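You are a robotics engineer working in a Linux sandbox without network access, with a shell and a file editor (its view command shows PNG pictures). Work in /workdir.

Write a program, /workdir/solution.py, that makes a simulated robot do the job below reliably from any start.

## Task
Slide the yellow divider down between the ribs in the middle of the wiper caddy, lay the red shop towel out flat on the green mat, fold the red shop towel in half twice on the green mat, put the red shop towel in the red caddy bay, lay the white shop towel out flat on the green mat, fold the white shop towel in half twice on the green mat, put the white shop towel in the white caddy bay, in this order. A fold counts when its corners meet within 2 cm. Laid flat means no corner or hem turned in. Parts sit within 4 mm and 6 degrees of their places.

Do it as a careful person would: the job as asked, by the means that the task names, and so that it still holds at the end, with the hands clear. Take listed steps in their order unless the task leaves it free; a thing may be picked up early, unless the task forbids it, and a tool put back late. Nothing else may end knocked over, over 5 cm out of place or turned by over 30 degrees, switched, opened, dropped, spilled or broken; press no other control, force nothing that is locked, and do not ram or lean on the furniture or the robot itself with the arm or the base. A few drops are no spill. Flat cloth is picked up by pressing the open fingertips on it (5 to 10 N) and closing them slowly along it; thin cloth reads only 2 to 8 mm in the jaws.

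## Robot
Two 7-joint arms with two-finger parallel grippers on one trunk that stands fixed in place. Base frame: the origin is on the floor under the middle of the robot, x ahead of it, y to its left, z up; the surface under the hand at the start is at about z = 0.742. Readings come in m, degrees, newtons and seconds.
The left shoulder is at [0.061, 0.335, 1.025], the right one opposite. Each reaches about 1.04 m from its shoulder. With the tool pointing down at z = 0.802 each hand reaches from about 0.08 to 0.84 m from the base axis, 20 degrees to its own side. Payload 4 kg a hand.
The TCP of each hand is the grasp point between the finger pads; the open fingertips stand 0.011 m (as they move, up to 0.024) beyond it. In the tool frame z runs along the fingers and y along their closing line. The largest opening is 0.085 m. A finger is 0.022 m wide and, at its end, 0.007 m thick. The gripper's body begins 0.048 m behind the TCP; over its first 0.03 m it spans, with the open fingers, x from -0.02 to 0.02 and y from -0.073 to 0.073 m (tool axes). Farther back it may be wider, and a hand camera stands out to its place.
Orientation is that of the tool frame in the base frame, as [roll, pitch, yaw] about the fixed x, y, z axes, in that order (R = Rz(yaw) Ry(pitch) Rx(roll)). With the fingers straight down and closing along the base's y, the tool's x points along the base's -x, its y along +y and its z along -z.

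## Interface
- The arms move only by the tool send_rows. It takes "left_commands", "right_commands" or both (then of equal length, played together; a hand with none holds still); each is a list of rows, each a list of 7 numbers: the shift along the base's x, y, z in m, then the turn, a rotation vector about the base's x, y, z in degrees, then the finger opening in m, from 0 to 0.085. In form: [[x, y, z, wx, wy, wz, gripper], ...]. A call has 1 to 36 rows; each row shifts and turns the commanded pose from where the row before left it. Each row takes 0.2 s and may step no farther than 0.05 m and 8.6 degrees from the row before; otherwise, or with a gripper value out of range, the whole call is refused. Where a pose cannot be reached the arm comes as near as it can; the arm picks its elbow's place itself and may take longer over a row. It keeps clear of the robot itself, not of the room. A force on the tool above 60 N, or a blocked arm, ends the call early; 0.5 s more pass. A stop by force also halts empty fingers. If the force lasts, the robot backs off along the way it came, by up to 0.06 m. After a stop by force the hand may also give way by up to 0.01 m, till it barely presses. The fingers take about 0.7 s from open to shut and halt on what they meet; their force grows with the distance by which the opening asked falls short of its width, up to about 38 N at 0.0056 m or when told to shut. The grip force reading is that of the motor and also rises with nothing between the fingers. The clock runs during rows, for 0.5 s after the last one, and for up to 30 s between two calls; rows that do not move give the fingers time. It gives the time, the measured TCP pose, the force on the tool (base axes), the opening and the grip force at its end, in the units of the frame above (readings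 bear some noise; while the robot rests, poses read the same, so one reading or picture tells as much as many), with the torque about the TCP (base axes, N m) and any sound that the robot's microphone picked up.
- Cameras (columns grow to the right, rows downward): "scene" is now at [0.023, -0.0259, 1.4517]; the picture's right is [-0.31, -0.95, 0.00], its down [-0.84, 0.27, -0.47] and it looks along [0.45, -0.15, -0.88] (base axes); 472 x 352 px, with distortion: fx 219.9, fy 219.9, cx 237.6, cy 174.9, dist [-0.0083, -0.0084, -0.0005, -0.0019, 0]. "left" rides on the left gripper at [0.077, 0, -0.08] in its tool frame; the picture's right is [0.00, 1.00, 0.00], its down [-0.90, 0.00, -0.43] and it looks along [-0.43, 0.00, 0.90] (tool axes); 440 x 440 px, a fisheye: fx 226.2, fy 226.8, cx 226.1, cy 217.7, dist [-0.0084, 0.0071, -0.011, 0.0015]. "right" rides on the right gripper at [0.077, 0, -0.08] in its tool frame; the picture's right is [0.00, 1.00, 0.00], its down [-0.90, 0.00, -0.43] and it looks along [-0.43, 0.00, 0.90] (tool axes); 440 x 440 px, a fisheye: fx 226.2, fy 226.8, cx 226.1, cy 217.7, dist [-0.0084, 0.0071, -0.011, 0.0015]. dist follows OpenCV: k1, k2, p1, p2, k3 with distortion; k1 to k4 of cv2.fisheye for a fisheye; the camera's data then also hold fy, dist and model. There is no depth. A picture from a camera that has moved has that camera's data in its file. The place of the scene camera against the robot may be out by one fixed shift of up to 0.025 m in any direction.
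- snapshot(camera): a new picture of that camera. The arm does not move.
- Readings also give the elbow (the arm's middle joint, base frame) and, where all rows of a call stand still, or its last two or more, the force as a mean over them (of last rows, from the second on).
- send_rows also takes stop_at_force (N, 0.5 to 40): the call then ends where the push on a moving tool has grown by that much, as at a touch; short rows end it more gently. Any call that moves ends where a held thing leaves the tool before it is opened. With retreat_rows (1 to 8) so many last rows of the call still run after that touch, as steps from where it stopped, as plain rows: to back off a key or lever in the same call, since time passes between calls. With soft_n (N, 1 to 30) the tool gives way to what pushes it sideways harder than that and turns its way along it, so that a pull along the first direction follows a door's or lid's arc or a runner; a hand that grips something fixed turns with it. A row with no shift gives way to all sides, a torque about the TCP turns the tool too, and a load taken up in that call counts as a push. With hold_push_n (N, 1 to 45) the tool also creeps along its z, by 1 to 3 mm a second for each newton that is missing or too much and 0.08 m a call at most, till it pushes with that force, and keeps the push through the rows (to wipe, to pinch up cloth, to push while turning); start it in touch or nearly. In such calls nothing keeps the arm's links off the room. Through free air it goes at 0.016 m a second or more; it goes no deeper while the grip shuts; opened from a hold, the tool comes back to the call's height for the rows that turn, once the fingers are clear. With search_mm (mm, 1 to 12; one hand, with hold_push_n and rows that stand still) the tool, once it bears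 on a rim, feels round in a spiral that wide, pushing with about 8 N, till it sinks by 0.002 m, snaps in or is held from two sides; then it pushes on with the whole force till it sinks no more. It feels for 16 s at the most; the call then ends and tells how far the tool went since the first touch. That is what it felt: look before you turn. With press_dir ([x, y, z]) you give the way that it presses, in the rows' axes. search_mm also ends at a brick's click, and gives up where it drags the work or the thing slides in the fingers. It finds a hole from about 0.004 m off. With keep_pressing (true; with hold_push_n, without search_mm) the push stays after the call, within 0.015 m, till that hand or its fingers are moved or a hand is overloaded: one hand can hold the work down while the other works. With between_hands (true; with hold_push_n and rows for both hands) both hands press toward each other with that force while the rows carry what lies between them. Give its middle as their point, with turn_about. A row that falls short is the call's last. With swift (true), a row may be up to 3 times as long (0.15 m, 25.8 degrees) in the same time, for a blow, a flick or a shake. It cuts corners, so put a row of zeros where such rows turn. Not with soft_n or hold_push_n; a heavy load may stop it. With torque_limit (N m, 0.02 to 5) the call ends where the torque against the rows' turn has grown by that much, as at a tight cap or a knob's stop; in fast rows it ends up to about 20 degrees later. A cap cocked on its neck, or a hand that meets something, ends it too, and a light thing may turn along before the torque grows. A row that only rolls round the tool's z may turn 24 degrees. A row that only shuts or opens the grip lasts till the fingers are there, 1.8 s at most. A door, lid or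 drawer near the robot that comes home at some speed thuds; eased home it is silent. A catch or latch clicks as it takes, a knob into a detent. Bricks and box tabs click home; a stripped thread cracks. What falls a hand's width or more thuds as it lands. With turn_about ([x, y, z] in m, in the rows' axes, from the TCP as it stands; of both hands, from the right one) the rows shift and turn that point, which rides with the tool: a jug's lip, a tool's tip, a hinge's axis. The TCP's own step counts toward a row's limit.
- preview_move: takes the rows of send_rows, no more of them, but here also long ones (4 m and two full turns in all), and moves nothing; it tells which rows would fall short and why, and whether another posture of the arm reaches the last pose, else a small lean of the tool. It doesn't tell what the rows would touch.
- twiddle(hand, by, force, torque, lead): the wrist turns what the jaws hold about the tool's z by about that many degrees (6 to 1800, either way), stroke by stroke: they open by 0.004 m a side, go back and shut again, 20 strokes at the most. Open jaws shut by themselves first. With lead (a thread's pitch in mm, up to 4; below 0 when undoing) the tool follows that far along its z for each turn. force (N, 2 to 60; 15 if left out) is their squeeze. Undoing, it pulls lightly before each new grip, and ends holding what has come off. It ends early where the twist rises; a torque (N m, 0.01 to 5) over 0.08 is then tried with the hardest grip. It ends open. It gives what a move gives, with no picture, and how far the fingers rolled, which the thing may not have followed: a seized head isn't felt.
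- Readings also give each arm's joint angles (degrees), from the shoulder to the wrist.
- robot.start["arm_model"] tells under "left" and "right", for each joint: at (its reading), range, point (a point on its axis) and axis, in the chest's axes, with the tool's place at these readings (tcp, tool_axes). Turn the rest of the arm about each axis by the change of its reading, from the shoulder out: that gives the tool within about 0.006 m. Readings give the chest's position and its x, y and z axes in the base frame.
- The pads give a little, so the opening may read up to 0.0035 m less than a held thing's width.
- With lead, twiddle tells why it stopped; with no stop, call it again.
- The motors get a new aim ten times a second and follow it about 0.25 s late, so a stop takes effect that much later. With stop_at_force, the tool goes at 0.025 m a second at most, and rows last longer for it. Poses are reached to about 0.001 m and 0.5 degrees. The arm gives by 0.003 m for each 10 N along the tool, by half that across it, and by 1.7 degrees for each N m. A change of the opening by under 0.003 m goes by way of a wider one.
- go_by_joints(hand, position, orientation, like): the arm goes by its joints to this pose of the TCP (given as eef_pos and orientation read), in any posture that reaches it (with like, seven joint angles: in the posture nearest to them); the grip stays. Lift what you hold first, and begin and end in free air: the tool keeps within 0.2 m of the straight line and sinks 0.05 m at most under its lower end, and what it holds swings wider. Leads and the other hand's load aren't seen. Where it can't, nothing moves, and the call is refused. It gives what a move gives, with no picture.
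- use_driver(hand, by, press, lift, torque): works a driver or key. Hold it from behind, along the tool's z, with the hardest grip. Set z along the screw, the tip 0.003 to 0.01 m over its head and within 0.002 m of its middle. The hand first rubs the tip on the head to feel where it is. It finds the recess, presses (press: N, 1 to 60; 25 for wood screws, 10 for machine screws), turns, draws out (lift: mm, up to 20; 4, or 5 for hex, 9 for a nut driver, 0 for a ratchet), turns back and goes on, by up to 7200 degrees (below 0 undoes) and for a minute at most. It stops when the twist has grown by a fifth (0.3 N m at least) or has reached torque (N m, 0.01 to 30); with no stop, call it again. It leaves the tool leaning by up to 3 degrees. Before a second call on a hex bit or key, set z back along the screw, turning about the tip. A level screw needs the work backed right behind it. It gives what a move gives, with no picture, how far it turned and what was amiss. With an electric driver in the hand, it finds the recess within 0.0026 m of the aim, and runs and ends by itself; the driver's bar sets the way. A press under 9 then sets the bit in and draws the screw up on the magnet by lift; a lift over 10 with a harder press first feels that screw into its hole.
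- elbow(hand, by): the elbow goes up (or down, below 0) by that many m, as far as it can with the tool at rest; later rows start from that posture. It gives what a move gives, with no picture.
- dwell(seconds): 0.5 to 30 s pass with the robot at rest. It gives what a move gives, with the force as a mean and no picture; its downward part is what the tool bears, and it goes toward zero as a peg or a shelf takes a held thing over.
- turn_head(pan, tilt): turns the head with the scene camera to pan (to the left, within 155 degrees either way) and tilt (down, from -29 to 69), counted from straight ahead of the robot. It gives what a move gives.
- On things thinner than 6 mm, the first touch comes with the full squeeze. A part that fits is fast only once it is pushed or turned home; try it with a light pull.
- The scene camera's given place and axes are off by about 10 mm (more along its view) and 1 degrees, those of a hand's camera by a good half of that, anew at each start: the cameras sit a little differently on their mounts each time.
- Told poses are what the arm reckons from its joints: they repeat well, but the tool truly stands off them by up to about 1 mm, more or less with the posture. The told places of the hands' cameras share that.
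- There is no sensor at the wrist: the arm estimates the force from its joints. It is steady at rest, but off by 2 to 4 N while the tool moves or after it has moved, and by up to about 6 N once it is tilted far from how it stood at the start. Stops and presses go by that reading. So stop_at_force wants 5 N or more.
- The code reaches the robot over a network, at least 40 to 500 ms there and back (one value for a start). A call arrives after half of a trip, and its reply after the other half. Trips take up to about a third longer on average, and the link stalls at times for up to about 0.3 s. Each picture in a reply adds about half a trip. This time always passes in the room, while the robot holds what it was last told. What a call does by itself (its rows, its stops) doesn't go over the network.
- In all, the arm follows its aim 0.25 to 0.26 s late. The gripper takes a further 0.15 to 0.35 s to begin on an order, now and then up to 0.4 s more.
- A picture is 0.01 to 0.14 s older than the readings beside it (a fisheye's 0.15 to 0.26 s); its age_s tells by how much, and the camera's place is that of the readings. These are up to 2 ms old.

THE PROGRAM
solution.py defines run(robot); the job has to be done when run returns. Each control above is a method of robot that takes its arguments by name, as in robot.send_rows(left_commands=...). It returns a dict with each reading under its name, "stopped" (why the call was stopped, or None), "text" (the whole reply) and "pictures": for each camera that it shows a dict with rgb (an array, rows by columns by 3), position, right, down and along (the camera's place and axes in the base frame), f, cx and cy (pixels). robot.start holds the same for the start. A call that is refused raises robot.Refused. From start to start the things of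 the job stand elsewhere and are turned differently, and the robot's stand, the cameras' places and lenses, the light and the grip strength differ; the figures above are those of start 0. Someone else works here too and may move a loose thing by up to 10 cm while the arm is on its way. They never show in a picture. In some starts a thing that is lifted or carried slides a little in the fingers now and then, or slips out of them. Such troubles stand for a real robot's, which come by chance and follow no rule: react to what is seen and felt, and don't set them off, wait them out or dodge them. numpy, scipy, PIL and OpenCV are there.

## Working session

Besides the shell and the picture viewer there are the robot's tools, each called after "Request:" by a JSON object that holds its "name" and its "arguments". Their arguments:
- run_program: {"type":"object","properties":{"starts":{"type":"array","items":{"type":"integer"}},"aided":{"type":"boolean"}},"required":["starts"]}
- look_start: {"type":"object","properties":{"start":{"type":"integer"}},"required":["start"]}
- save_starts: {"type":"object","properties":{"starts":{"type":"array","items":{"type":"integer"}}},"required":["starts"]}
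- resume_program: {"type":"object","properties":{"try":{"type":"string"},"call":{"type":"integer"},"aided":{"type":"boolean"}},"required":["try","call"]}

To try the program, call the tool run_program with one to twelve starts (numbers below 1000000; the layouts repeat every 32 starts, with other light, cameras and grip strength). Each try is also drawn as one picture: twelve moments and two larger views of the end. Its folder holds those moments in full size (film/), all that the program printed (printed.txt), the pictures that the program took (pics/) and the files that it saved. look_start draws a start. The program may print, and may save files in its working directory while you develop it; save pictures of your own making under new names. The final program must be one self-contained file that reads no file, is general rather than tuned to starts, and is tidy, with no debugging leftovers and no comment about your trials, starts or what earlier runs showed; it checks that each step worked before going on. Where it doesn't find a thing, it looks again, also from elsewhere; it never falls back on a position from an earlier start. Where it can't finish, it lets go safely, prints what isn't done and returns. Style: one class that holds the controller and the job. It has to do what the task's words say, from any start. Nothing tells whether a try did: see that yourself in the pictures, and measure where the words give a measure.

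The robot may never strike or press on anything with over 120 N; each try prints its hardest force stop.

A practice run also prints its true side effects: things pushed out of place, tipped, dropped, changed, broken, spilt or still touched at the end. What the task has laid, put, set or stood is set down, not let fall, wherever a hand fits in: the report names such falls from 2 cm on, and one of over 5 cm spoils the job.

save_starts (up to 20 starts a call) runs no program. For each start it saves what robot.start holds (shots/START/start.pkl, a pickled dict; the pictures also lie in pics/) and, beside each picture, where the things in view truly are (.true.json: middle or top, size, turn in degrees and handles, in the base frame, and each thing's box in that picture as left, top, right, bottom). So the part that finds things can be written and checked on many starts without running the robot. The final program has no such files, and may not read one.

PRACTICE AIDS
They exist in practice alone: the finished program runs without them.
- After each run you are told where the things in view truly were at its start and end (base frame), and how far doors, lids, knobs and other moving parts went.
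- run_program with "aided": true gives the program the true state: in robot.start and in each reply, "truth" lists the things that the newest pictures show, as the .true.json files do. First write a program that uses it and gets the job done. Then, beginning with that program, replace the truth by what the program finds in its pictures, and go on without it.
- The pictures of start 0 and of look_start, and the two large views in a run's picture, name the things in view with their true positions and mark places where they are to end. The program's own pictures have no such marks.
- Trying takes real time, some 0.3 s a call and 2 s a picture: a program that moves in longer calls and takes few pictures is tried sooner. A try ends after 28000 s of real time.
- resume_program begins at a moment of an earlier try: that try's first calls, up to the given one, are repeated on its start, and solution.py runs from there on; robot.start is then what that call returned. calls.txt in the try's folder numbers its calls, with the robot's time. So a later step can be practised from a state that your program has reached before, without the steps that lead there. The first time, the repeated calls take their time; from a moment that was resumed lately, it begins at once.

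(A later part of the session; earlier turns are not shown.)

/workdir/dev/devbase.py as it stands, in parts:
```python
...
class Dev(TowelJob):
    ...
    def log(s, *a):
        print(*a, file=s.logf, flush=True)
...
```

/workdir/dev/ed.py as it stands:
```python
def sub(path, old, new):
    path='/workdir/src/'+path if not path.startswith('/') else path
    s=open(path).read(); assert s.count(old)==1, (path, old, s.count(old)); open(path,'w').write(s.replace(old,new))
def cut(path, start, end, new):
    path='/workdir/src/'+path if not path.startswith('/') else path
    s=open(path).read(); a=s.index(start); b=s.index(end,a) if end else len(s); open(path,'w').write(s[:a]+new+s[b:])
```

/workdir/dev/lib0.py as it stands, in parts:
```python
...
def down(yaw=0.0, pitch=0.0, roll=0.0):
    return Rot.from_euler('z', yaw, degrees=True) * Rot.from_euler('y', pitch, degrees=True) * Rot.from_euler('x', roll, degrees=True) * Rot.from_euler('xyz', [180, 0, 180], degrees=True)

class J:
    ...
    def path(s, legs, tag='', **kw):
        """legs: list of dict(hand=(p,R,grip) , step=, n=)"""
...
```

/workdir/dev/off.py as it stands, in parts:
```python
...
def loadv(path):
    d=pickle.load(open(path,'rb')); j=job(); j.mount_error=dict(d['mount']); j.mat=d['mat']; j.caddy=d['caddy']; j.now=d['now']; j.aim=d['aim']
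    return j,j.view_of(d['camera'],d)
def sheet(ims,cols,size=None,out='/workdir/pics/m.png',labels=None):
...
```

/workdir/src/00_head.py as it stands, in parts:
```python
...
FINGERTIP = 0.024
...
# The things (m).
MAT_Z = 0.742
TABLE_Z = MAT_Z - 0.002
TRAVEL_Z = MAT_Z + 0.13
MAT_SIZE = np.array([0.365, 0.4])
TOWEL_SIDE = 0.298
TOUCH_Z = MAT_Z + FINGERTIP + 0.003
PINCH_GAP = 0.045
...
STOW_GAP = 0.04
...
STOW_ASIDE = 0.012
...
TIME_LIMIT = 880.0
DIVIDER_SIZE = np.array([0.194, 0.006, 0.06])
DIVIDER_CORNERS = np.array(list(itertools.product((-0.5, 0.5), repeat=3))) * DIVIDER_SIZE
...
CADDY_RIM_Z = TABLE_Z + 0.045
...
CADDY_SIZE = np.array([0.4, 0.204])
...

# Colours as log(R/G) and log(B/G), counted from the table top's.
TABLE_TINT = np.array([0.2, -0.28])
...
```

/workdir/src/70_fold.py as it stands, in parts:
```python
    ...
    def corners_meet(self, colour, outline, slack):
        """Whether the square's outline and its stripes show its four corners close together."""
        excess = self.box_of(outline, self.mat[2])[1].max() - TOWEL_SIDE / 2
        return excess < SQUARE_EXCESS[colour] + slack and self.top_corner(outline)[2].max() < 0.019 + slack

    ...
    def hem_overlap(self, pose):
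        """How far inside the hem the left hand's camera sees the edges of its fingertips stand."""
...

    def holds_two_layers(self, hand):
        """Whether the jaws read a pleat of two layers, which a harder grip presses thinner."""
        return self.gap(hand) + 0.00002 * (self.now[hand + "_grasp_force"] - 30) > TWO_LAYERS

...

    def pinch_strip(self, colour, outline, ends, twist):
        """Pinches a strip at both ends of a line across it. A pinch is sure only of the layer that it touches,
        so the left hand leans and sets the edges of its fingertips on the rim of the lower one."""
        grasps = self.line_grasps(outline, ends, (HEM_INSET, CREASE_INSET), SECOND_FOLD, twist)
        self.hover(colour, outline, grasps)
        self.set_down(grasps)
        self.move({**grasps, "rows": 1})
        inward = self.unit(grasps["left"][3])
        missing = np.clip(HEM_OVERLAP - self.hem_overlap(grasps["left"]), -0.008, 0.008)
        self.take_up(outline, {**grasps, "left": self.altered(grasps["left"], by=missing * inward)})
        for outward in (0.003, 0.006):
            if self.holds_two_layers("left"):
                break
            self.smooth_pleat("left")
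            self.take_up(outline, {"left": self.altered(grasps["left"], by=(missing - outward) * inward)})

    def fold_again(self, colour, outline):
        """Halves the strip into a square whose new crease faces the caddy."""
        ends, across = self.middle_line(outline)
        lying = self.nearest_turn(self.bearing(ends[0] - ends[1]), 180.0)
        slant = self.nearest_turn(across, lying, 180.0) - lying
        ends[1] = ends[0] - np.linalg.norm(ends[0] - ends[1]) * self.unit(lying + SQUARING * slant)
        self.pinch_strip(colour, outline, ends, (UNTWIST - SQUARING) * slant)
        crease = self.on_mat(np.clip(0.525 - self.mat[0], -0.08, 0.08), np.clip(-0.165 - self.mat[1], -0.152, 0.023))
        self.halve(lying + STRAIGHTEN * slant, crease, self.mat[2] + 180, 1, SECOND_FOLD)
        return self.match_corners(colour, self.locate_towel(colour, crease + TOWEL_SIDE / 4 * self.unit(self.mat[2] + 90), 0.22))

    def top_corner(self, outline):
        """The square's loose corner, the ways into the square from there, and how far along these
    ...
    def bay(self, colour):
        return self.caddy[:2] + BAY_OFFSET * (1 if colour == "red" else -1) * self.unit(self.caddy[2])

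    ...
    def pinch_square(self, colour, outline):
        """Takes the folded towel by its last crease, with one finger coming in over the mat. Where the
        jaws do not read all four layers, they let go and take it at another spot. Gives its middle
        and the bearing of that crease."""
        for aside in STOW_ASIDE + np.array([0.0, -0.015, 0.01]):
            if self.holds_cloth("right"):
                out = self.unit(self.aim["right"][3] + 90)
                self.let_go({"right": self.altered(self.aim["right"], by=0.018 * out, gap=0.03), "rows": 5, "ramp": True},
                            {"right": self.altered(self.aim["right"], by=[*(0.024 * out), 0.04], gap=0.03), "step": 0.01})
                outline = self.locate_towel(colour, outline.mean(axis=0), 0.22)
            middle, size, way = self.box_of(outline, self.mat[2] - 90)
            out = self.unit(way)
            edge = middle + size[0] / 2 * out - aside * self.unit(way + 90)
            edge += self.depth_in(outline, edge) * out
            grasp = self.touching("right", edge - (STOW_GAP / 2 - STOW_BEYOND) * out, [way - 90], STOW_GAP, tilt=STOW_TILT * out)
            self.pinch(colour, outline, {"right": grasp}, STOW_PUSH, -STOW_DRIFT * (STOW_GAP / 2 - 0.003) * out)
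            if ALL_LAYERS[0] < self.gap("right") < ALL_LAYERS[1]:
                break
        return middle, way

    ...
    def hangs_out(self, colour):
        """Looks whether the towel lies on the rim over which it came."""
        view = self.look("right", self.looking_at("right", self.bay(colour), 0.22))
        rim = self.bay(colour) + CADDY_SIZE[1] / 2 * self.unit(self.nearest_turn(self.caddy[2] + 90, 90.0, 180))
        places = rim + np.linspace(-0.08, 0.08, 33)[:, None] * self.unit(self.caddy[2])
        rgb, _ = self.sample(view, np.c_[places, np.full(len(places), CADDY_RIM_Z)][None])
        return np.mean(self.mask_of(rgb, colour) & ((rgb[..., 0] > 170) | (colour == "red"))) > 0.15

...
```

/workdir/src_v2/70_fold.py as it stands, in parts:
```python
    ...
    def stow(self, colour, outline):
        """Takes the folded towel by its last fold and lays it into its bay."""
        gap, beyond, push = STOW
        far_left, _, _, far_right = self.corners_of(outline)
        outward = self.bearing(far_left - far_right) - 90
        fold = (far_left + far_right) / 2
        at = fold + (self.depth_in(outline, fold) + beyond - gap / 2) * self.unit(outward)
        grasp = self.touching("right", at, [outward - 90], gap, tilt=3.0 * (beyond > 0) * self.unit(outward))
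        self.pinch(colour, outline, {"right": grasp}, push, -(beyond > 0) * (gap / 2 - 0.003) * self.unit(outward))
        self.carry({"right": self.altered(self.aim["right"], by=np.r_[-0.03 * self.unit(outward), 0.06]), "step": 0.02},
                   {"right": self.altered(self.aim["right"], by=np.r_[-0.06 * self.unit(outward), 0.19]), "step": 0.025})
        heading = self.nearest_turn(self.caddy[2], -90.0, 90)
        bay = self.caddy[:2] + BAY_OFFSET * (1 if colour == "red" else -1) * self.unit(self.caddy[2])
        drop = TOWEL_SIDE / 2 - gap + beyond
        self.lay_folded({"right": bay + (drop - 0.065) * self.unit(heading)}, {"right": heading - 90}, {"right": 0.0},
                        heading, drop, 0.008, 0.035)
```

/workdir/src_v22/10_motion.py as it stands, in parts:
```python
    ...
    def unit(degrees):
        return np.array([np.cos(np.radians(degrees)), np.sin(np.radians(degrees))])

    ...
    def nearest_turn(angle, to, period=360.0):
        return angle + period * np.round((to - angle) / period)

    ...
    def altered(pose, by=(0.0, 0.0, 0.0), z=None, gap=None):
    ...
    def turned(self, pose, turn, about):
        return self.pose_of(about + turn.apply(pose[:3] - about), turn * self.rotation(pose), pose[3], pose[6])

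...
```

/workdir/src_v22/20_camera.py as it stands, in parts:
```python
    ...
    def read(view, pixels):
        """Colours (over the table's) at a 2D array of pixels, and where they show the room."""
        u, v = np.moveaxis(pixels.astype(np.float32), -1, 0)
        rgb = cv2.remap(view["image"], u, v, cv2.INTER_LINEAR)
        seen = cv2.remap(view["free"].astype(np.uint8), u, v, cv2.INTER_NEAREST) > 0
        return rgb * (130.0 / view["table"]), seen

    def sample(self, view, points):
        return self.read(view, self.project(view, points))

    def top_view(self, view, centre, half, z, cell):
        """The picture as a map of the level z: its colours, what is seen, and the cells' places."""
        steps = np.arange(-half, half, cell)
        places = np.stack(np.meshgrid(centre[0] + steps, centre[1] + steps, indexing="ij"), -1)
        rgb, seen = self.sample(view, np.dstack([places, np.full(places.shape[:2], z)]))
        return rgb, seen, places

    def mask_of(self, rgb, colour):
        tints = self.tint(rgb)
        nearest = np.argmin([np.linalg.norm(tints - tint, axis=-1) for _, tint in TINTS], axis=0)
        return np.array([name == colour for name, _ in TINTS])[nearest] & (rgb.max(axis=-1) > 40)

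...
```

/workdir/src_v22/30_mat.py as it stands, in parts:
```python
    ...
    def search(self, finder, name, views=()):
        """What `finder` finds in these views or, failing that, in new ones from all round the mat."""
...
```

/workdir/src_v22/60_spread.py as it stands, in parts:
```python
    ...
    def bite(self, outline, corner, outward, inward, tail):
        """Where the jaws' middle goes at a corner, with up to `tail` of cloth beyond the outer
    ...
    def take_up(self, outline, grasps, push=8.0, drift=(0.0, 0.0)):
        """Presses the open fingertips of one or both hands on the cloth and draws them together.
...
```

```bash
cd /workdir; for d in runs/100_*; do echo == $d; grep -h 'VAR\|PHASE F1\|SHORT\|PHASE square\|PHASE taken\|PHASE stowed\|TROUBLE\|Error\|holds_two\|>> hem_over\|corners_meet\|slide_in\|is_seated' $d/log.txt | uniq | sed 's/hem_overlap(.*)/hem/; s/ at \[.*gap/ gap/' | cut -c1-120; done
```

```text
== runs/100_start1
   VAR red {'HEM_OVERLAP': 0.009}
   PHASE F1 max 7 x [ -8  -3   5   7] y [-149 -148 147 151] z [  6   1   1   1] gap 85.1 85.1
   >> hem = 0.0045
   >> holds_two_layers(left) = True
   SHORT [0. 0.] size [162. 155.]
   PHASE square max 24 x [  8 -10   2  -0] y [ -6 -12   8  10] z [  0   3   1   1] gap 85.1 85.1
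   SHORT [0. 0.] size [162. 155.]
   PHASE square max 24 x [  8 -10   2  -0] y [ -6 -12   8  10] z [  0   3   1   1] gap 85.1 85.1
   >> corners_meet(red, <(283, 2)>, 0.0000) = True
   PHASE taken max 21 x [ 10 -10   1  -0] y [ -2  -7   5   5] z [  1   3   1   2] gap 85.1 2.6
   PHASE stowed max 39 x [ 20   2  -6 -16] y [  7   6  -7  -5] z [  3   6   3   3] gap 85.1 85.1
== runs/100_start13
   VAR white {}
   PHASE F1 max 8 x [ -2   2   0   0] y [-149 -150 145 153] z [  1   1   1   1] gap 85.3 85.3
   >> hem = 0.0060
   >> holds_two_layers(left) = False
   SHORT [31. 11.] size [181. 166.]
   PHASE square max 43 x [-21  -3  14  11] y [-13   2  12  -1] z [  1   2   2   3] gap 85.3 85.3
   SHORT [13.  9.] size [163. 166.]
   PHASE square max 27 x [ -8  -0   6   4] y [-11   1  12  -2] z [  1   1   2   3] gap 85.3 85.3
   SHORT [13. 10.] size [163. 166.]
   PHASE square max 25 x [ -7  -2   4   4] y [-10   1  12  -2] z [  1   1   3   2] gap 85.3 85.3
   SHORT [13. 10.] size [162. 166.]
   PHASE square max 25 x [ -6  -2   4   4] y [-10   2  12  -4] z [  1   1   3   7] gap 85.3 85.3
   >> corners_meet(white, <(290, 2)>, 0.0000) = True
   PHASE taken max 30 x [-10  -1   4   6] y [-12   3  14  -4] z [  1   1   2   7] gap 85.3 2.4
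   PHASE stowed max 25 x [-10  -2  10   2] y [ -5   2  10  -8] z [  3   4   5   8] gap 85.3 85.3
== runs/100_start14
   VAR white {'HEM_OVERLAP': 0.009}
   PHASE F1 max 5 x [  1   3  -3  -2] y [-149 -150 147 152] z [  2   2   1   1] gap 85.3 85.3
   >> hem = 0.0045
   >> holds_two_layers(left) = True
   SHORT [11.  0.] size [232. 194.]
   PHASE square max 190 x [-84  54  99 -68] y [-14 -10  38 -14] z [  1   1   1   2] gap 84.8 85.3
   >> corners_meet(white, <(348, 2)>, 0.0000) = False
== runs/100_start16
   VAR white {'ALL_LAYERS': (0.0031, 0.004)}
   PHASE F1 max 4 x [  2   1  -3  -1] y [-148 -151 148 152] z [  2   1   1   1] gap 84.7 85.1
   >> hem = 0.0065
   >> holds_two_layers(left) = True
   SHORT [10.  2.] size [164. 158.]
   PHASE square max 16 x [ -6  -4   7   3] y [ -6   4   2  -0] z [  1   1   5   4] gap 84.7 84.7
   SHORT [10.  2.] size [164. 158.]
   PHASE square max 16 x [ -6  -4   7   3] y [ -6   4   2  -0] z [  1   1   5   4] gap 84.7 84.7
   >> corners_meet(white, <(303, 2)>, 0.0000) = True
   PHASE taken max 29 x [ -6  -4   3   7] y [ -0  12   3 -14] z [  1   2   8   6] gap 84.7 2.9
   PHASE stowed max 26 x [ -6  -6  -4  15] y [  8   2  -2  -7] z [ 11  14  12   8] gap 84.7 84.7
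== runs/100_start17
   VAR red {'ALL_LAYERS': (0.0031, 0.004)}
   PHASE F1 max 5 x [ -2   0   2  -2] y [-150 -150 149 151] z [  4   3   1   2] gap 85.1 85.1
   >> hem = 0.0060
   >> holds_two_layers(left) = True
   SHORT [0. 0.] size [155. 157.]
   PHASE square max 12 x [ -0   7  -3  -3] y [ -7   3   2   1] z [  1   1   1   4] gap 85.1 85.1
   SHORT [0. 0.] size [155. 157.]
   PHASE square max 12 x [ -0   7  -3  -3] y [ -7   3   2   1] z [  1   1   1   4] gap 85.1 85.1
   >> corners_meet(red, <(290, 2)>, 0.0000) = True
   PHASE taken max 13 x [  0   6  -4  -3] y [ -5   5   4  -4] z [  1   2   1   5] gap 85.1 2.5
   PHASE stowed max 14 x [  4   3  -2  -6] y [  4  -0   2  -6] z [  3   3   3   6] gap 85.1 85.1
== runs/100_start19
   VAR white {'STOW_LIFT': 0.105, 'NUDGE_GAP': 0.044, 'NUDGE_TILT': 3.0}
   PHASE F1 max 5 x [ -1   0   0   0] y [-150 -150 147 152] z [  1   1   1   1] gap 85.2 84.9
   >> hem = 0.0060
   >> holds_two_layers(left) = True
   SHORT [30.  0.] size [171. 155.]
   PHASE square max 34 x [-15 -10   8  16] y [ -8  -0   3   6] z [  1   2   2   3] gap 85.2 84.9
   SHORT [17.  0.] size [162. 154.]
   PHASE square max 20 x [ -8  -7   8   7] y [ -7  -2   4   5] z [  1   1   3   4] gap 85.2 85.2
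   SHORT [6. 0.] size [161. 158.]
   PHASE square max 8 x [ -2  -2   4   2] y [ -4  -0   2   2] z [  1   1   2   3] gap 85.2 85.2
   SHORT [6. 0.] size [161. 158.]
   PHASE square max 8 x [ -2  -2   4   2] y [ -4  -0   2   2] z [  1   1   2   3] gap 85.2 85.2
   >> corners_meet(white, <(296, 2)>, 0.0000) = True
   PHASE taken max 15 x [ -6  -4   2   8] y [ -6   2   4  -2] z [  1   1   2   4] gap 85.2 2.7
   PHASE stowed max 15 x [ -8  -3   5   5] y [  1   0   3  -5] z [  3   4   5   6] gap 85.2 85.2
== runs/100_start2
   VAR white {'HEM_OVERLAP': 0.009}
   PHASE F1 max 5 x [  0   1  -2   1] y [-147 -151 148 151] z [  1   1   3   6] gap 85.1 85.1
   >> hem = 0.0055
   >> holds_two_layers(left) = True
   SHORT [28.  0.] size [170. 158.]
   PHASE square max 38 x [-18  -3   7  13] y [-14   0   6   8] z [  2   4   4   7] gap 85.1 85.1
   SHORT [24.  0.] size [167. 156.]
   PHASE square max 35 x [-14  -2   6  10] y [-16  -1   8   9] z [  1   3   5   6] gap 85.1 85.1
   SHORT [23.  0.] size [166. 156.]
   PHASE square max 33 x [-11  -2   4   8] y [-17  -2   9   9] z [  1   5   8   8] gap 85.1 84.8
   SHORT [22.  0.] size [164. 157.]
   PHASE square max 33 x [ -9   0   3   6] y [-18  -3  10  10] z [  1   7   9   9] gap 85.1 85.1
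   >> corners_meet(white, <(272, 2)>, 0.0000) = False
   PHASE taken max 32 x [-11  -1   3   8] y [-18  -0  10   8] z [  1   3   7   7] gap 85.1 2.3
   PHASE stowed max 40 x [-16  -6   6  16] y [-17   1   9   6] z [ 19   4   7   9] gap 85.1 85.1
== runs/100_start22
   VAR white {'NUDGE_GAP': 0.044, 'NUDGE_TILT': 3.0}
   PHASE F1 max 7 x [ -0   3  -2  -0] y [-148 -150 148 152] z [  1   1   1   7] gap 85.3 85.3
   >> hem = 0.0055
   >> holds_two_layers(left) = True
   SHORT [14.  5.] size [158. 157.]
   PHASE square max 14 x [ -6   0  -0   6] y [ -0   7  -2  -4] z [  2   3   4   7] gap 85.3 85.3
   SHORT [6. 5.] size [159. 159.]
   PHASE square max 13 x [ -4   3   0   0] y [  0   8  -2  -6] z [  2   3   4   5] gap 85.3 85.3
   SHORT [6. 5.] size [159. 159.]
   PHASE square max 13 x [ -4   3   0   0] y [  0   8  -2  -6] z [  2   3   4   5] gap 85.3 85.3
   >> corners_meet(white, <(303, 2)>, 0.0000) = True
   PHASE taken max 19 x [ -4   4  -2   2] y [  3  10  -4  -9] z [  2   3   3   4] gap 85.3 2.3
   PHASE stowed max 29 x [ -2   9  -7   1] y [  6  14 -10 -11] z [  3   4   3   5] gap 85.3 85.3
== runs/100_start5
   VAR red {'STOW_LIFT': 0.105}
   PHASE F1 max 5 x [ -2   0   3  -2] y [-152 -148 149 150] z [  3   2   1   2] gap 85.3 84.7
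   >> hem = 0.0030
   >> holds_two_layers(left) = True
   SHORT [0. 0.] size [158. 157.]
   PHASE square max 11 x [  0   0   5  -6] y [ -5  -3   5   4] z [  1   1   2   3] gap 85.3 85.3
   SHORT [0. 0.] size [158. 157.]
   PHASE square max 11 x [  0   0   5  -6] y [ -5  -3   5   4] z [  1   1   2   3] gap 85.3 85.3
   >> corners_meet(red, <(292, 2)>, 0.0000) = True
   PHASE taken max 13 x [  0  -0   6  -6] y [ -3  -1   6  -1] z [  1   1   2   3] gap 85.3 2.4
   PHASE stowed max 23 x [  4   1   6 -12] y [ -5   2   8  -6] z [  3   3   4   3] gap 85.3 84.7
== runs/100_start67
   VAR white {}
   PHASE F1 max 4 x [  0   0  -0  -0] y [-149 -150 148 151] z [  2   1   1   3] gap 84.8 85.2
   >> hem = 0.0050
   >> holds_two_layers(left) = True
   SHORT [18.  4.] size [160. 156.]
   PHASE square max 18 x [ -8  -1  -1   9] y [ -4   5  -3   1] z [  3   4   4   7] gap 85.2 85.2
   SHORT [10.  5.] size [159. 159.]
   PHASE square max 10 x [ -5   1   2   3] y [ -2   6  -2  -2] z [  1   2   3   5] gap 85.2 85.2
   SHORT [10.  5.] size [159. 159.]
   PHASE square max 10 x [ -5   1   2   3] y [ -2   6  -2  -2] z [  1   2   3   5] gap 85.2 85.2
   >> corners_meet(white, <(296, 2)>, 0.0000) = True
   PHASE taken max 32 x [ -8  -0   3   6] y [  1  11   7 -20] z [  1   1   2   4] gap 85.2 2.0
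   PHASE stowed max 89 x [-51  23  13  15] y [ -4  16   2 -14] z [  6  52  41   5] gap 85.2 85.2
== runs/100_start7
   VAR red {'HEM_OVERLAP': 0.008, 'STOW_LIFT': 0.105}
   PHASE F1 max 3 x [ -2   0   1   0] y [-147 -148 148 146] z [  6   4   1   1] gap 85.1 84.7
   >> hem = 0.0075
   >> holds_two_layers(left) = True
   SHORT [0. 0.] size [157. 155.]
   PHASE square max 9 x [ -0   1   3  -3] y [ -4   0   4   0] z [  1   1   1   3] gap 85.1 85.1
   SHORT [0. 0.] size [157. 155.]
   PHASE square max 9 x [ -0   1   3  -3] y [ -4   0   4   0] z [  1   1   1   3] gap 85.1 85.1
   >> corners_meet(red, <(293, 2)>, 0.0000) = True
   PHASE taken max 9 x [ -0   0   4  -4] y [ -4   1   3  -1] z [  1   1   1   4] gap 85.1 2.3
   PHASE stowed max 31 x [ -6   2  16 -10] y [  0   3   6 -10] z [  3   3   6   4] gap 85.1 85.1
== runs/100_start9
   VAR white {'STOW_LIFT': 0.105}
   PHASE F1 max 4 x [ -0   3  -2  -0] y [-150 -150 148 152] z [  1   1   1   1] gap 85.2 84.8
   >> hem = 0.0060
   >> holds_two_layers(left) = False
   SHORT [22. 15.] size [177. 169.]
   PHASE square max 48 x [-22   6  18  -2] y [-16  12  12  -8] z [  6   1   3   3] gap 85.2 85.2
   SHORT [ 7. 13.] size [160. 169.]
   PHASE square max 33 x [-12   7  11  -7] y [-13  12  11 -10] z [  2   1   2   2] gap 85.2 84.8
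   SHORT [ 9. 10.] size [163. 166.]
   PHASE square max 35 x [-14   9  13  -8] y [-13  10   9  -7] z [  4   1   2   3] gap 85.2 84.8
   SHORT [ 9. 10.] size [163. 166.]
   PHASE square max 35 x [-14   9  13  -8] y [-13  10   9  -7] z [  4   1   2   3] gap 85.2 84.8
   >> corners_meet(white, <(313, 2)>, 0.0000) = True
```

```bash
cd /workdir && for s in 13 9 14; do echo == $s; awk '/>> hem_overlap/{f=1} f{print} /halve<fold_again/{if(f) exit}' runs/100_start$s/log.txt | cut -c1-200 | sed 's/ j7=[-0-9]*//g' | cut -c1-170; done; for s in 67 16 17; do echo == $s; awk '/DO pinch_square/{f=1} f{print} /PHASE taken/{if(f) exit}' runs/100_start$s/log.txt | grep 'squeeze\|take_hold' | sed 's/ j7=[-0-9]*//g' | cut -c1-130; done; grep -h 'hangs_out' runs/100_start67/log.txt
```

```text
== 13
   >> hem_overlap([  0.4402  -0.048    0.769   -1.4944 -26.9908   0.7042   0.045 ]) = 0.0060
[87] t=197.6 set_down<take_up | l4 [0.4361, -0.0481, 0.7694] F=[-0.3, -0.6, 0.4] gap=45.1 g=0.1 | r4 [0.5613, -0.0436, 0.7663] F=[-0.2, -1.0, 0.8] gap=45.1 g=0.0
[88] t=207.3 squeeze<take_up | l13 [0.4393, -0.048, 0.7698] F=[4.4, 0.4, 8.1] gap=1.9 g=26.5 | r13 [0.5622, -0.0426, 0.768] F=[-0.5, -1.4, 7.9] gap=2.4 g=13.9
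[89] t=208.3 let_go<take_hold | l2 [0.4374, -0.0475, 0.7719] F=[3.4, -0.7, 0.8] gap=1.9 g=27.1 | r2 [0.561, -0.0437, 0.7701] F=[-2.0, -0.8, -0.4] gap=2.4 g=14.5
   >> holds_two_layers(left) = False
   DO smooth_pleat t 208.3
[90] t=217.3 smooth_pleat<f | l16 [0.4365, -0.0491, 0.7663] F=[0.4, -1.0, 6.5] gap=45.9 g=0.5
[91] t=218.4 let_go<smooth_pleat | l3 [0.4367, -0.0478, 0.7749] F=[0.0, 0.5, -2.1] gap=45.1 g=0.0
[92] t=219.8 set_down<take_up | l4 [0.4336, -0.0483, 0.7701] F=[0.9, -1.7, 1.0] gap=45.1 g=0.0
[93] t=225.7 squeeze<take_up | l13 [0.4339, -0.0476, 0.7683] F=[1.1, 0.3, 7.4] gap=1.6 g=27.0
[94] t=226.7 let_go<take_hold | l2 [0.4334, -0.0479, 0.7708] F=[-0.2, -2.1, -0.8] gap=1.6 g=26.7
   >> holds_two_layers(left) = False
   DO smooth_pleat t 226.7
[95] t=231.2 smooth_pleat<f | l16 [0.4339, -0.0491, 0.7663] F=[-0.1, -0.8, 5.9] gap=44.8 g=0.1
[96] t=232.4 let_go<smooth_pleat | l3 [0.4334, -0.0479, 0.7748] F=[1.4, -0.3, 0.4] gap=45.1 g=0.2
[97] t=233.8 set_down<take_up | l4 [0.4307, -0.0479, 0.77] F=[0.8, -0.2, -0.5] gap=45.1 g=0.1
[98] t=239.1 squeeze<take_up | l13 [0.4307, -0.0483, 0.7684] F=[0.2, 0.8, 6.6] gap=1.9 g=26.8
[99] t=240.1 let_go<take_hold | l2 [0.4303, -0.0475, 0.7699] F=[0.7, -0.7, 0.5] gap=1.9 g=26.8
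[100] t=242.7 halve<fold_again | l10 [0.4284, -0.0453, 0.9143] F=[0.8, -0.5, 0.4] gap=1.9 g=26.8 | r10 [0.563, -0.0472, 0.9126] F=[0.5, -0.6, -0.9] gap=2.4 g=14.0
== 9
   >> hem_overlap([  0.4408  -0.0483   0.769   -1.1917 -26.9942   0.5616   0.045 ]) = 0.0060
[90] t=243.0 set_down<take_up | l4 [0.4365, -0.0482, 0.7699] F=[0.3, -1.2, 0.1] gap=45.1 g=0.1 | r4 [0.5617, -0.0421, 0.7668] F=[2.3, -0.4, 0.5] gap=44.9 g=0.0
[91] t=253.1 squeeze<take_up | l13 [0.4381, -0.048, 0.7692] F=[1.1, 0.5, 7.6] gap=0.0 g=20.7 | r13 [0.5626, -0.0398, 0.7684] F=[-1.2, 1.8, 7.9] gap=5.3 g=4.0
[92] t=254.9 let_go<take_hold | l2 [0.4363, -0.0479, 0.7705] F=[0.3, -1.2, -1.6] gap=0.0 g=20.3 | r2 [0.5617, -0.0418, 0.7709] F=[0.3, -0.3, 1.4] gap=2.4 g=26.9
[93] t=256.2 let_go<take_up | l2 [0.4361, -0.0478, 0.791] F=[0.2, -0.9, -0.5] gap=0.0 g=20.7
[94] t=257.7 let_go<take_up | l3 [0.4425, -0.0476, 0.7897] F=[0.1, 0.5, -0.3] gap=45.1 g=0.1
[95] t=259.4 set_down<take_up | l4 [0.4422, -0.0476, 0.7691] F=[-0.5, 0.4, 0.2] gap=45.1 g=0.1
[96] t=269.5 squeeze<take_up | l13 [0.4431, -0.05, 0.7686] F=[-0.6, 1.9, 12.1] gap=6.0 g=2.6
[97] t=271.2 let_go<take_hold | l2 [0.4423, -0.0473, 0.7716] F=[-1.0, 0.7, -1.9] gap=1.9 g=26.3
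   >> holds_two_layers(left) = False
   DO smooth_pleat t 271.2
[98] t=276.5 smooth_pleat<f | l16 [0.4432, -0.0487, 0.766] F=[-0.4, -0.2, 7.0] gap=45.1 g=0.4
[99] t=278.0 let_go<smooth_pleat | l3 [0.4426, -0.048, 0.7733] F=[-0.4, 0.7, -2.4] gap=44.9 g=0.2
[100] t=279.7 set_down<take_up | l4 [0.4336, -0.0484, 0.7696] F=[0.5, 0.6, 0.2] gap=44.9 g=0.0
[101] t=285.0 squeeze<take_up | l12 [0.4345, -0.0502, 0.7686] F=[-1.9, -1.2, 7.9] gap=1.9 g=23.5
[102] t=286.3 let_go<take_hold | l2 [0.4339, -0.0492, 0.7709] F=[-1.3, 0.0, -1.0] gap=1.9 g=23.9
   >> holds_two_layers(left) = False
   DO smooth_pleat t 286.3
[103] t=290.6 smooth_pleat<f | l16 [0.4345, -0.0491, 0.7658] F=[-0.6, 1.9, 8.7] gap=46.4 g=0.4
[104] t=292.1 let_go<smooth_pleat | l3 [0.434, -0.0484, 0.7735] F=[-1.2, 1.2, -1.0] gap=45.1 g=0.1
[105] t=293.7 set_down<take_up | l4 [0.4309, -0.0487, 0.7685] F=[-0.5, -0.1, -0.7] gap=45.1 g=0.1
[106] t=297.2 squeeze<take_up | l13 [0.4309, -0.0496, 0.7683] F=[-0.5, 0.2, -0.6] gap=24.4 g=0.2 !! stopped in row 8 (left hand): the held thing left the tool; the comman
[107] t=300.1 squeeze<take_up | l5 [0.4315, -0.05, 0.7685] F=[-1.8, 1.0, 7.7] gap=2.4 g=27.1
[108] t=301.4 let_go<take_hold | l2 [0.4308, -0.0501, 0.7704] F=[-0.7, -1.0, -1.8] gap=1.9 g=26.9
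[109] t=304.3 halve<fold_again | l10 [0.4289, -0.0459, 0.9144] F=[-0.6, 1.2, -2.5] gap=1.9 g=26.3 | r10 [0.5634, -0.046, 0.9132] F=[-0.3, 2.0, -1.1] gap=2.4 g=26.5
== 14
   >> hem_overlap([  0.4407  -0.0193   0.769   -1.0064 -26.9958   0.4742   0.045 ]) = 0.0045
[84] t=196.0 set_down<take_up | l4 [0.4453, -0.0203, 0.7702] F=[-2.0, -0.2, 0.4] gap=45.2 g=0.0 | r4 [0.5617, -0.0145, 0.7673] F=[1.6, 0.2, 0.1] gap=45.2 g=0.1
[85] t=204.4 squeeze<take_up | l13 [0.4468, -0.0222, 0.7702] F=[-3.3, -1.6, 6.3] gap=5.3 g=6.5 | r13 [0.5639, -0.0138, 0.7682] F=[0.7, -0.3, 8.1] gap=1.5 g=33.7
[86] t=205.9 let_go<take_hold | l2 [0.4457, -0.0198, 0.7708] F=[-3.6, -1.9, -2.5] gap=2.0 g=33.7 | r2 [0.5619, -0.0146, 0.769] F=[1.3, 0.5, -1.4] gap=1.5 g=34.1
   >> holds_two_layers(left) = True
[87] t=208.5 halve<fold_again | l10 [0.4438, -0.0166, 0.9124] F=[-2.2, -0.6, -1.1] gap=2.0 g=33.8 | r10 [0.5636, -0.0178, 0.9115] F=[2.0, 0.6, -2.2] gap=1.5 g=33.3
== 67
[109] t=275.7 squeeze<take_up | r12 [0.5184, -0.1377, 0.7681] F=[0.9, -7.8, 14.3] gap=8.0 g=12.4
[110] t=277.3 let_go<take_hold | r2 [0.5152, -0.1356, 0.7728] F=[-0.5, -1.7, -1.4] gap=2.0 g=26.1
[118] t=293.3 squeeze<take_up | r11 [0.5343, -0.1221, 0.7678] F=[2.8, -4.9, 11.7] gap=2.4 g=11.0
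[119] t=294.3 let_go<take_hold | r2 [0.5299, -0.1204, 0.7692] F=[2.1, -2.0, -2.1] gap=2.0 g=9.9
[120] t=296.2 take_hold<squeeze | r2 [0.5304, -0.1206, 0.7697] F=[1.5, -2.0, -1.7] gap=2.0 g=26.4
[128] t=312.6 squeeze<take_up | r12 [0.507, -0.1204, 0.7679] F=[2.1, -7.9, 13.9] gap=2.0 g=25.7
[129] t=313.6 let_go<take_hold | r2 [0.503, -0.1183, 0.7724] F=[0.8, -1.5, -0.4] gap=2.0 g=26.1
== 16
[115] t=280.9 squeeze<take_up | r12 [0.5321, -0.1335, 0.7676] F=[-0.5, -5.8, 13.9] gap=3.5 g=24.1
[116] t=281.9 let_go<take_hold | r2 [0.5275, -0.1326, 0.7705] F=[1.2, -1.1, -3.5] gap=2.9 g=23.9
[124] t=297.0 squeeze<take_up | r12 [0.5418, -0.1261, 0.7678] F=[-0.3, -4.0, 15.6] gap=9.2 g=23.7
[125] t=298.0 let_go<take_hold | r2 [0.5385, -0.1236, 0.7733] F=[-1.0, 1.4, -1.0] gap=5.9 g=17.2
[133] t=313.3 squeeze<take_up | r12 [0.518, -0.1213, 0.7677] F=[1.8, -7.2, 14.6] gap=7.3 g=8.6
[134] t=314.8 let_go<take_hold | r2 [0.514, -0.1185, 0.7711] F=[1.7, -1.2, -2.9] gap=2.9 g=23.0
== 17
[99] t=258.4 squeeze<take_up | r12 [0.5217, -0.1318, 0.7679] F=[-0.3, -3.8, 14.0] gap=10.8 g=25.0
[100] t=260.0 let_go<take_hold | r2 [0.519, -0.13, 0.7721] F=[0.1, 0.4, -1.6] gap=8.4 g=23.6
[108] t=277.5 squeeze<take_up | r12 [0.5375, -0.1271, 0.7679] F=[-1.2, -4.9, 14.8] gap=6.5 g=5.1
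[109] t=279.1 let_go<take_hold | r2 [0.5345, -0.1244, 0.7716] F=[0.2, -0.3, -1.5] gap=2.5 g=24.4
[117] t=295.8 squeeze<take_up | r12 [0.5148, -0.1171, 0.7679] F=[0.8, -1.9, 14.7] gap=2.5 g=24.7
[118] t=296.9 let_go<take_hold | r2 [0.5111, -0.117, 0.7714] F=[1.5, 0.8, -0.9] gap=2.5 g=24.6
   >> hangs_out(white) = False
```

```bash
cd /workdir && cat > /tmp/e.py <<'E'
import sys; sys.path.insert(0,'dev')
from ed import *
cut('70_fold.py','    def holds_two_layers(','    def pinch_strip(','')
cut('70_fold.py','        inward = self.unit(grasps["left"][3])','\n    def fold_again(','''        missing = np.clip(HEM_OVERLAP - self.hem_overlap(grasps["left"]), -0.008, 0.008)
        grasps["left"] = self.altered(grasps["left"], by=missing * self.unit(grasps["left"][3]))
        self.take_up(outline, grasps)
''')
sub('70_fold.py','self.top_corner(outline)[2].max() < 0.019 + slack','(self.top_corner(outline)[2] < TOP_SHORTFALL + slack).all()')
sub('70_fold.py','''        for aside in STOW_ASIDE + np.array([0.0, -0.015, 0.01]):
''','''        for aside, gap in STOW_BITES:
''')
sub('70_fold.py','''edge - (STOW_GAP / 2 - STOW_BEYOND) * out, [way - 90], STOW_GAP, tilt=STOW_TILT * out)''','''edge - (gap / 2 - STOW_BEYOND) * out, [way - 90], gap, tilt=STOW_TILT * out)''')
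sub('70_fold.py','(STOW_GAP / 2 - 0.003)','(gap / 2 - 0.003)')
sub('70_fold.py','they let go and take it at another spot. Gives','they let go and take a wider bite. Gives')
cut('00_head.py','MAT_Z = 0.742','DIVIDER_SIZE =','''MAT_Z = 0.742
TABLE_Z = MAT_Z - 0.002
TRAVEL_Z = MAT_Z + 0.13
MAT_SIZE = np.array([0.365, 0.4])
TOWEL_SIDE = 0.298
''')
sub('00_head.py','''# Colours as log''','''# Pinching and spreading cloth (m, degrees). TAIL is the cloth left beyond the outer finger, and
# LANDING holds the hands' tilt and their step back as they lay a hem down.
TOUCH_Z = MAT_Z + FINGERTIP + 0.003
PINCH_GAP = 0.045
SQUEEZE_STEP = 0.005
TAIL = 0.014
LANDING = (30.0, 0.004)

# How each fold's line is held: both hands' lean away from the other and turn against the line,
# how far each draws it out, and how far the hems are dragged when it is laid down.
FIRST_FOLD = {"leans": (0.0, 0.0), "turns": (0.0, -180.0), "taut": 0.004, "drag": 0.03}
SECOND_FOLD = {"leans": (27.0, 6.0), "turns": (-180.0, -360.0), "taut": 0.002, "drag": 0.05}
FOLD_TILT = 30.0
# How far inside the towel's edges the folding pinches stand.
SIDE_INSET = 0.014
HEM_INSET = 0.011
HEM_OVERLAP = 0.0025
CREASE_INSET = 0.018
# How far the first fold's line follows the printed stripe, and the skew that the flat towel is given.
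STRIPE_SHARE = 0.3
SKEW = 0.009
# The multiples of a strip's slant by which the second fold's line, pinches and lift are turned.
SQUARING = 0.5
UNTWIST = 1.8
STRAIGHTEN = 1.5

# Sliding the top layer of the folded square: the jaws' opening and tilt, the holding finger's
# place inside the hems, and the push (N).
NUDGE_GAP = 0.044
NUDGE_TILT = 3.0
NUDGE_PIN = 0.006
NUDGE_PUSH = 10.0
# How far a neat square may exceed a quarter, and its top layer fall short of the near and left hems.
SQUARE_EXCESS = {"red": 0.015, "white": 0.021}
TOP_SHORTFALL = np.array([0.019, 0.009])

# Taking the square by its crease: each bite's place along the crease and its opening, the outer
# finger's distance from the crease, the tilt, the push (N) and the hand's drift as the jaws shut.
STOW_BITES = ((0.012, 0.04), (-0.003, 0.048), (0.022, 0.048))
STOW_BEYOND = 0.007
STOW_TILT = 1.5
STOW_PUSH = 14.0
STOW_DRIFT = 1.1
STOW_LIFT = 0.115
# What the jaws read with all four layers between them.
ALL_LAYERS = (0.00215, 0.004)

# After this time (s) the robot takes up no more cloth.
TIME_LIMIT = 930.0

# Colours as log''')
E
python3 /tmp/e.py; cat > /tmp/w.py <<'E'
import sys,re; sys.path.insert(0,'dev')
from off import *
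for f in sorted(glob.glob('runs/09[89]_*/v*hangs_out.pkl')+glob.glob('runs/100_*/v*hangs_out.pkl')):
    pass
for d in sorted(glob.glob('runs/09[89]_*')+glob.glob('runs/100_*')):
    L=open(d+'/log.txt').read().split('\n')
    for i,l in enumerate(L):
        if '>> hangs_out' in l:
            col='red' if 'red' in l else 'white'
            n=next(int(re.match(r"\[(\d+)\]",m).group(1)) for m in L[i::-1] if 'shoot right look' in m)
            j,v=loadv(glob.glob(f'{d}/v{n:04d}_*')[0]); out=[]
            for inset,dz in ((0,0),(0.004,0.008),(0.004,0.016),(0.004,0.024)):
                rim = j.bay(col) + (CADDY_SIZE[1] / 2-inset) * j.unit(j.nearest_turn(j.caddy[2] + 90, 90.0, 180))
                places = rim + np.linspace(-0.08, 0.08, 33)[:, None] * j.unit(j.caddy[2])
                rgb, _ = j.sample(v, np.c_[places, np.full(len(places), CADDY_RIM_Z-dz)][None])
                out.append(round(float(np.mean(j.mask_of(rgb, col) & ((rgb[..., 0] > 170) | (col == "red")))),2))
            st=next((m for m in L[i:i+3] if 'PHASE stowed' in m),'')
            print(d[5:],col,out,l[-5:],st[16:90])
E
python3 /tmp/w.py; cat src/*.py > /tmp/s.py; python3 - <<'E'
import re
s=open('/tmp/s.py').read()
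for n in re.findall(r'^([A-Z_]+) =',s,re.M)+re.findall(r'def (\w+)\(',s):
    if len(re.findall(r'\b'+n+r'\b',s))<2: print('unused',n)
for n in set(re.findall(r'\b([A-Z][A-Z_]{3,})\b',s)):
    if not re.search(r'^'+n+' =',s,re.M): print('undefined?',n)
print(max(map(len,s.split('\n'))))
E
```

```text
098_start65 red [0.0, 0.0, 0.0, 0.0] False max 29 x [  1   3   8 -13] y [ -3  -2  12  -8] z [  3   3   3   3] at [537
098_start71 red [0.0, 0.0, 0.0, 0.0] False max 28 x [ -1  13   0 -12] y [ -2   4   6  -8] z [  3   4   3   3] at [637
098_start72 red [0.0, 0.0, 0.0, 0.0] False max 23 x [  2  -9  14  -8] y [ -0   0   4  -4] z [  3   4   4   5] at [651
098_start73 red [0.0, 0.0, 0.0, 0.0] False max 39 x [ -5  -1  21 -14] y [ -3  -2  10  -6] z [  3   4   6   3] at [607
098_start78 red [0.0, 0.0, 0.0, 0.0] False max 24 x [ -2   0  12 -10] y [-10  -0  10   1] z [  3   3   3   4] at [602
098_start79 red [0.55, 0.58, 0.64, 0.64]  True 
098_start82 red [0.0, 0.0, 0.0, 0.0] False max 42 x [ -3  19   5 -21] y [ -7   5   8  -7] z [  3   3   3   3] at [602
098_start86 red [0.0, 0.0, 0.0, 0.0] False max 28 x [ -7   8  12 -13] y [ -4   2   6  -6] z [  3   4   6   5] at [550
098_start87 red [0.97, 1.0, 1.0, 1.0]  True 
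099_start1 white [0.0, 0.0, 0.0, 0.0] False max 15 x [ -6  -2   6   2] y [  0   0   7  -7] z [  3   6   6   5] at [331
099_start18 white [0.0, 0.0, 0.0, 0.0] False max 25 x [-10  -8  10   8] y [  4  -0   9 -12] z [  3   6  12   6] at [392
099_start19 white [0.0, 0.0, 0.0, 0.0] False max 21 x [ -4  -6   7   3] y [  3   0   8 -12] z [ 11  12  15   9] at [381
099_start3 white [0.0, 0.0, 0.0, 0.0] False max 28 x [-15  -9  11  12] y [ -3  -2   3   2] z [  5   7   8   9] at [440
099_start5 white [0.0, 0.0, 0.0, 0.0] False max 31 x [-14  -8   8  12] y [  5   1   6 -11] z [  3   5   8   6] at [390
099_start7 white [0.0, 0.0, 0.0, 0.0] False max 46 x [-16  -9   5  20] y [ 10   9  -1 -18] z [  3   7   9  10] at [445
100_start1 red [0.0, 0.0, 0.0, 0.0] False max 39 x [ 20   2  -6 -16] y [  7   6  -7  -5] z [  3   6   3   3] at [552
100_start13 white [0.0, 0.0, 0.0, 0.0] False max 25 x [-10  -2  10   2] y [ -5   2  10  -8] z [  3   4   5   8] at [394
100_start16 white [0.0, 0.0, 0.0, 0.0] False max 26 x [ -6  -6  -4  15] y [  8   2  -2  -7] z [ 11  14  12   8] at [381
100_start17 red [0.0, 0.0, 0.0, 0.0] False max 14 x [  4   3  -2  -6] y [  4  -0   2  -6] z [  3   3   3   6] at [528
100_start19 white [0.0, 0.0, 0.0, 0.0] False max 15 x [ -8  -3   5   5] y [  1   0   3  -5] z [  3   4   5   6] at [383
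100_start2 white [0.0, 0.0, 0.0, 0.0] False max 40 x [-16  -6   6  16] y [-17   1   9   6] z [ 19   4   7   9] at [440
100_start22 white [0.0, 0.0, 0.0, 0.0] False max 29 x [ -2   9  -7   1] y [  6  14 -10 -11] z [  3   4   3   5] at [332
100_start5 red [0.0, 0.0, 0.0, 0.0] False max 23 x [  4   1   6 -12] y [ -5   2   8  -6] z [  3   3   4   3] at [590
100_start67 white [0.0, 0.0, 0.0, 0.0] False max 89 x [-51  23  13  15] y [ -4  16   2 -14] z [  6  52  41   5] at [476
100_start7 red [0.0, 0.0, 0.0, 0.0] False max 31 x [ -6   2  16 -10] y [  0   3   6 -10] z [  3   3   6   4] at [656
unused __init__
undefined? MORPH_CLOSE
undefined? INTER_NEAREST
undefined? RETR_EXTERNAL
undefined? CHAIN_APPROX_NONE
undefined? INTER_LINEAR
135
```

```bash
cd /workdir && cat > /tmp/w2.py <<'E'
import sys,re; sys.path.insert(0,'dev')
from off import *
ims=[];lab=[]
for d in sorted(glob.glob('runs/099_*')+glob.glob('runs/100_*')):
    L=open(d+'/log.txt').read().split('\n')
    for i,l in enumerate(L):
        if '>> hangs_out(white' in l:
            col='white'
            n=next(int(re.match(r"\[(\d+)\]",m).group(1)) for m in L[i::-1] if 'shoot right look' in m)
            j,v=loadv(glob.glob(f'{d}/v{n:04d}_*')[0]); out=[]
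            for inset,dz in ((0,0),(0.004,0.012),(0.004,0.022),(0.1,0.035)):
                rim = j.bay(col) + (CADDY_SIZE[1] / 2-inset) * j.unit(j.nearest_turn(j.caddy[2] + 90, 90.0, 180))
                places = rim + np.linspace(-0.08, 0.08, 33)[:, None] * j.unit(j.caddy[2])
                rgb, _ = j.sample(v, np.c_[places, np.full(len(places), CADDY_RIM_Z-dz)][None])
                out.append((np.percentile(rgb[0,:,0],[10,50,85]).round().astype(int).tolist(),round(float(j.mask_of(rgb,col).mean()),1)))
            print(d[5:],*out)
            rgb,_,_=j.top_view(v,np.r_[j.bay(col),0],0.14,CADDY_RIM_Z,0.001); ims.append(rgb); lab.append(d[5:])
sheet(ims,6,size=250,labels=lab)
E
python3 /tmp/w2.py
```

```text
099_start1 ([113, 122, 127], 1.0) ([54, 58, 59], 1.0) ([51, 58, 59], 1.0) ([140, 179, 188], 1.0)
099_start18 ([118, 123, 136], 1.0) ([53, 56, 58], 1.0) ([52, 57, 58], 1.0) ([149, 185, 188], 1.0)
099_start19 ([0, 115, 126], 0.8) ([57, 59, 60], 1.0) ([55, 59, 60], 1.0) ([145, 178, 185], 1.0)
099_start3 ([0, 0, 129], 0.4) ([54, 59, 60], 1.0) ([52, 57, 60], 1.0) ([149, 175, 184], 1.0)
099_start5 ([62, 69, 76], 1.0) ([51, 60, 61], 1.0) ([42, 53, 56], 1.0) ([144, 182, 191], 1.0)
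099_start7 ([123, 125, 131], 1.0) ([55, 58, 59], 1.0) ([52, 58, 60], 1.0) ([144, 183, 192], 1.0)
100_start13 ([122, 131, 135], 1.0) ([52, 57, 58], 1.0) ([51, 58, 59], 1.0) ([162, 189, 196], 1.0)
100_start16 ([126, 133, 140], 1.0) ([58, 60, 61], 1.0) ([56, 60, 62], 1.0) ([162, 185, 193], 1.0)
100_start19 ([18, 117, 131], 0.9) ([59, 62, 63], 1.0) ([58, 63, 64], 1.0) ([156, 182, 186], 1.0)
100_start2 ([0, 123, 135], 0.7) ([55, 57, 59], 1.0) ([53, 58, 60], 1.0) ([144, 167, 174], 1.0)
100_start22 ([109, 112, 122], 1.0) ([51, 56, 57], 1.0) ([51, 57, 58], 1.0) ([148, 176, 186], 1.0)
100_start67 ([117, 120, 125], 1.0) ([46, 50, 54], 1.0) ([46, 53, 108], 1.0) ([138, 171, 185], 1.0)
```

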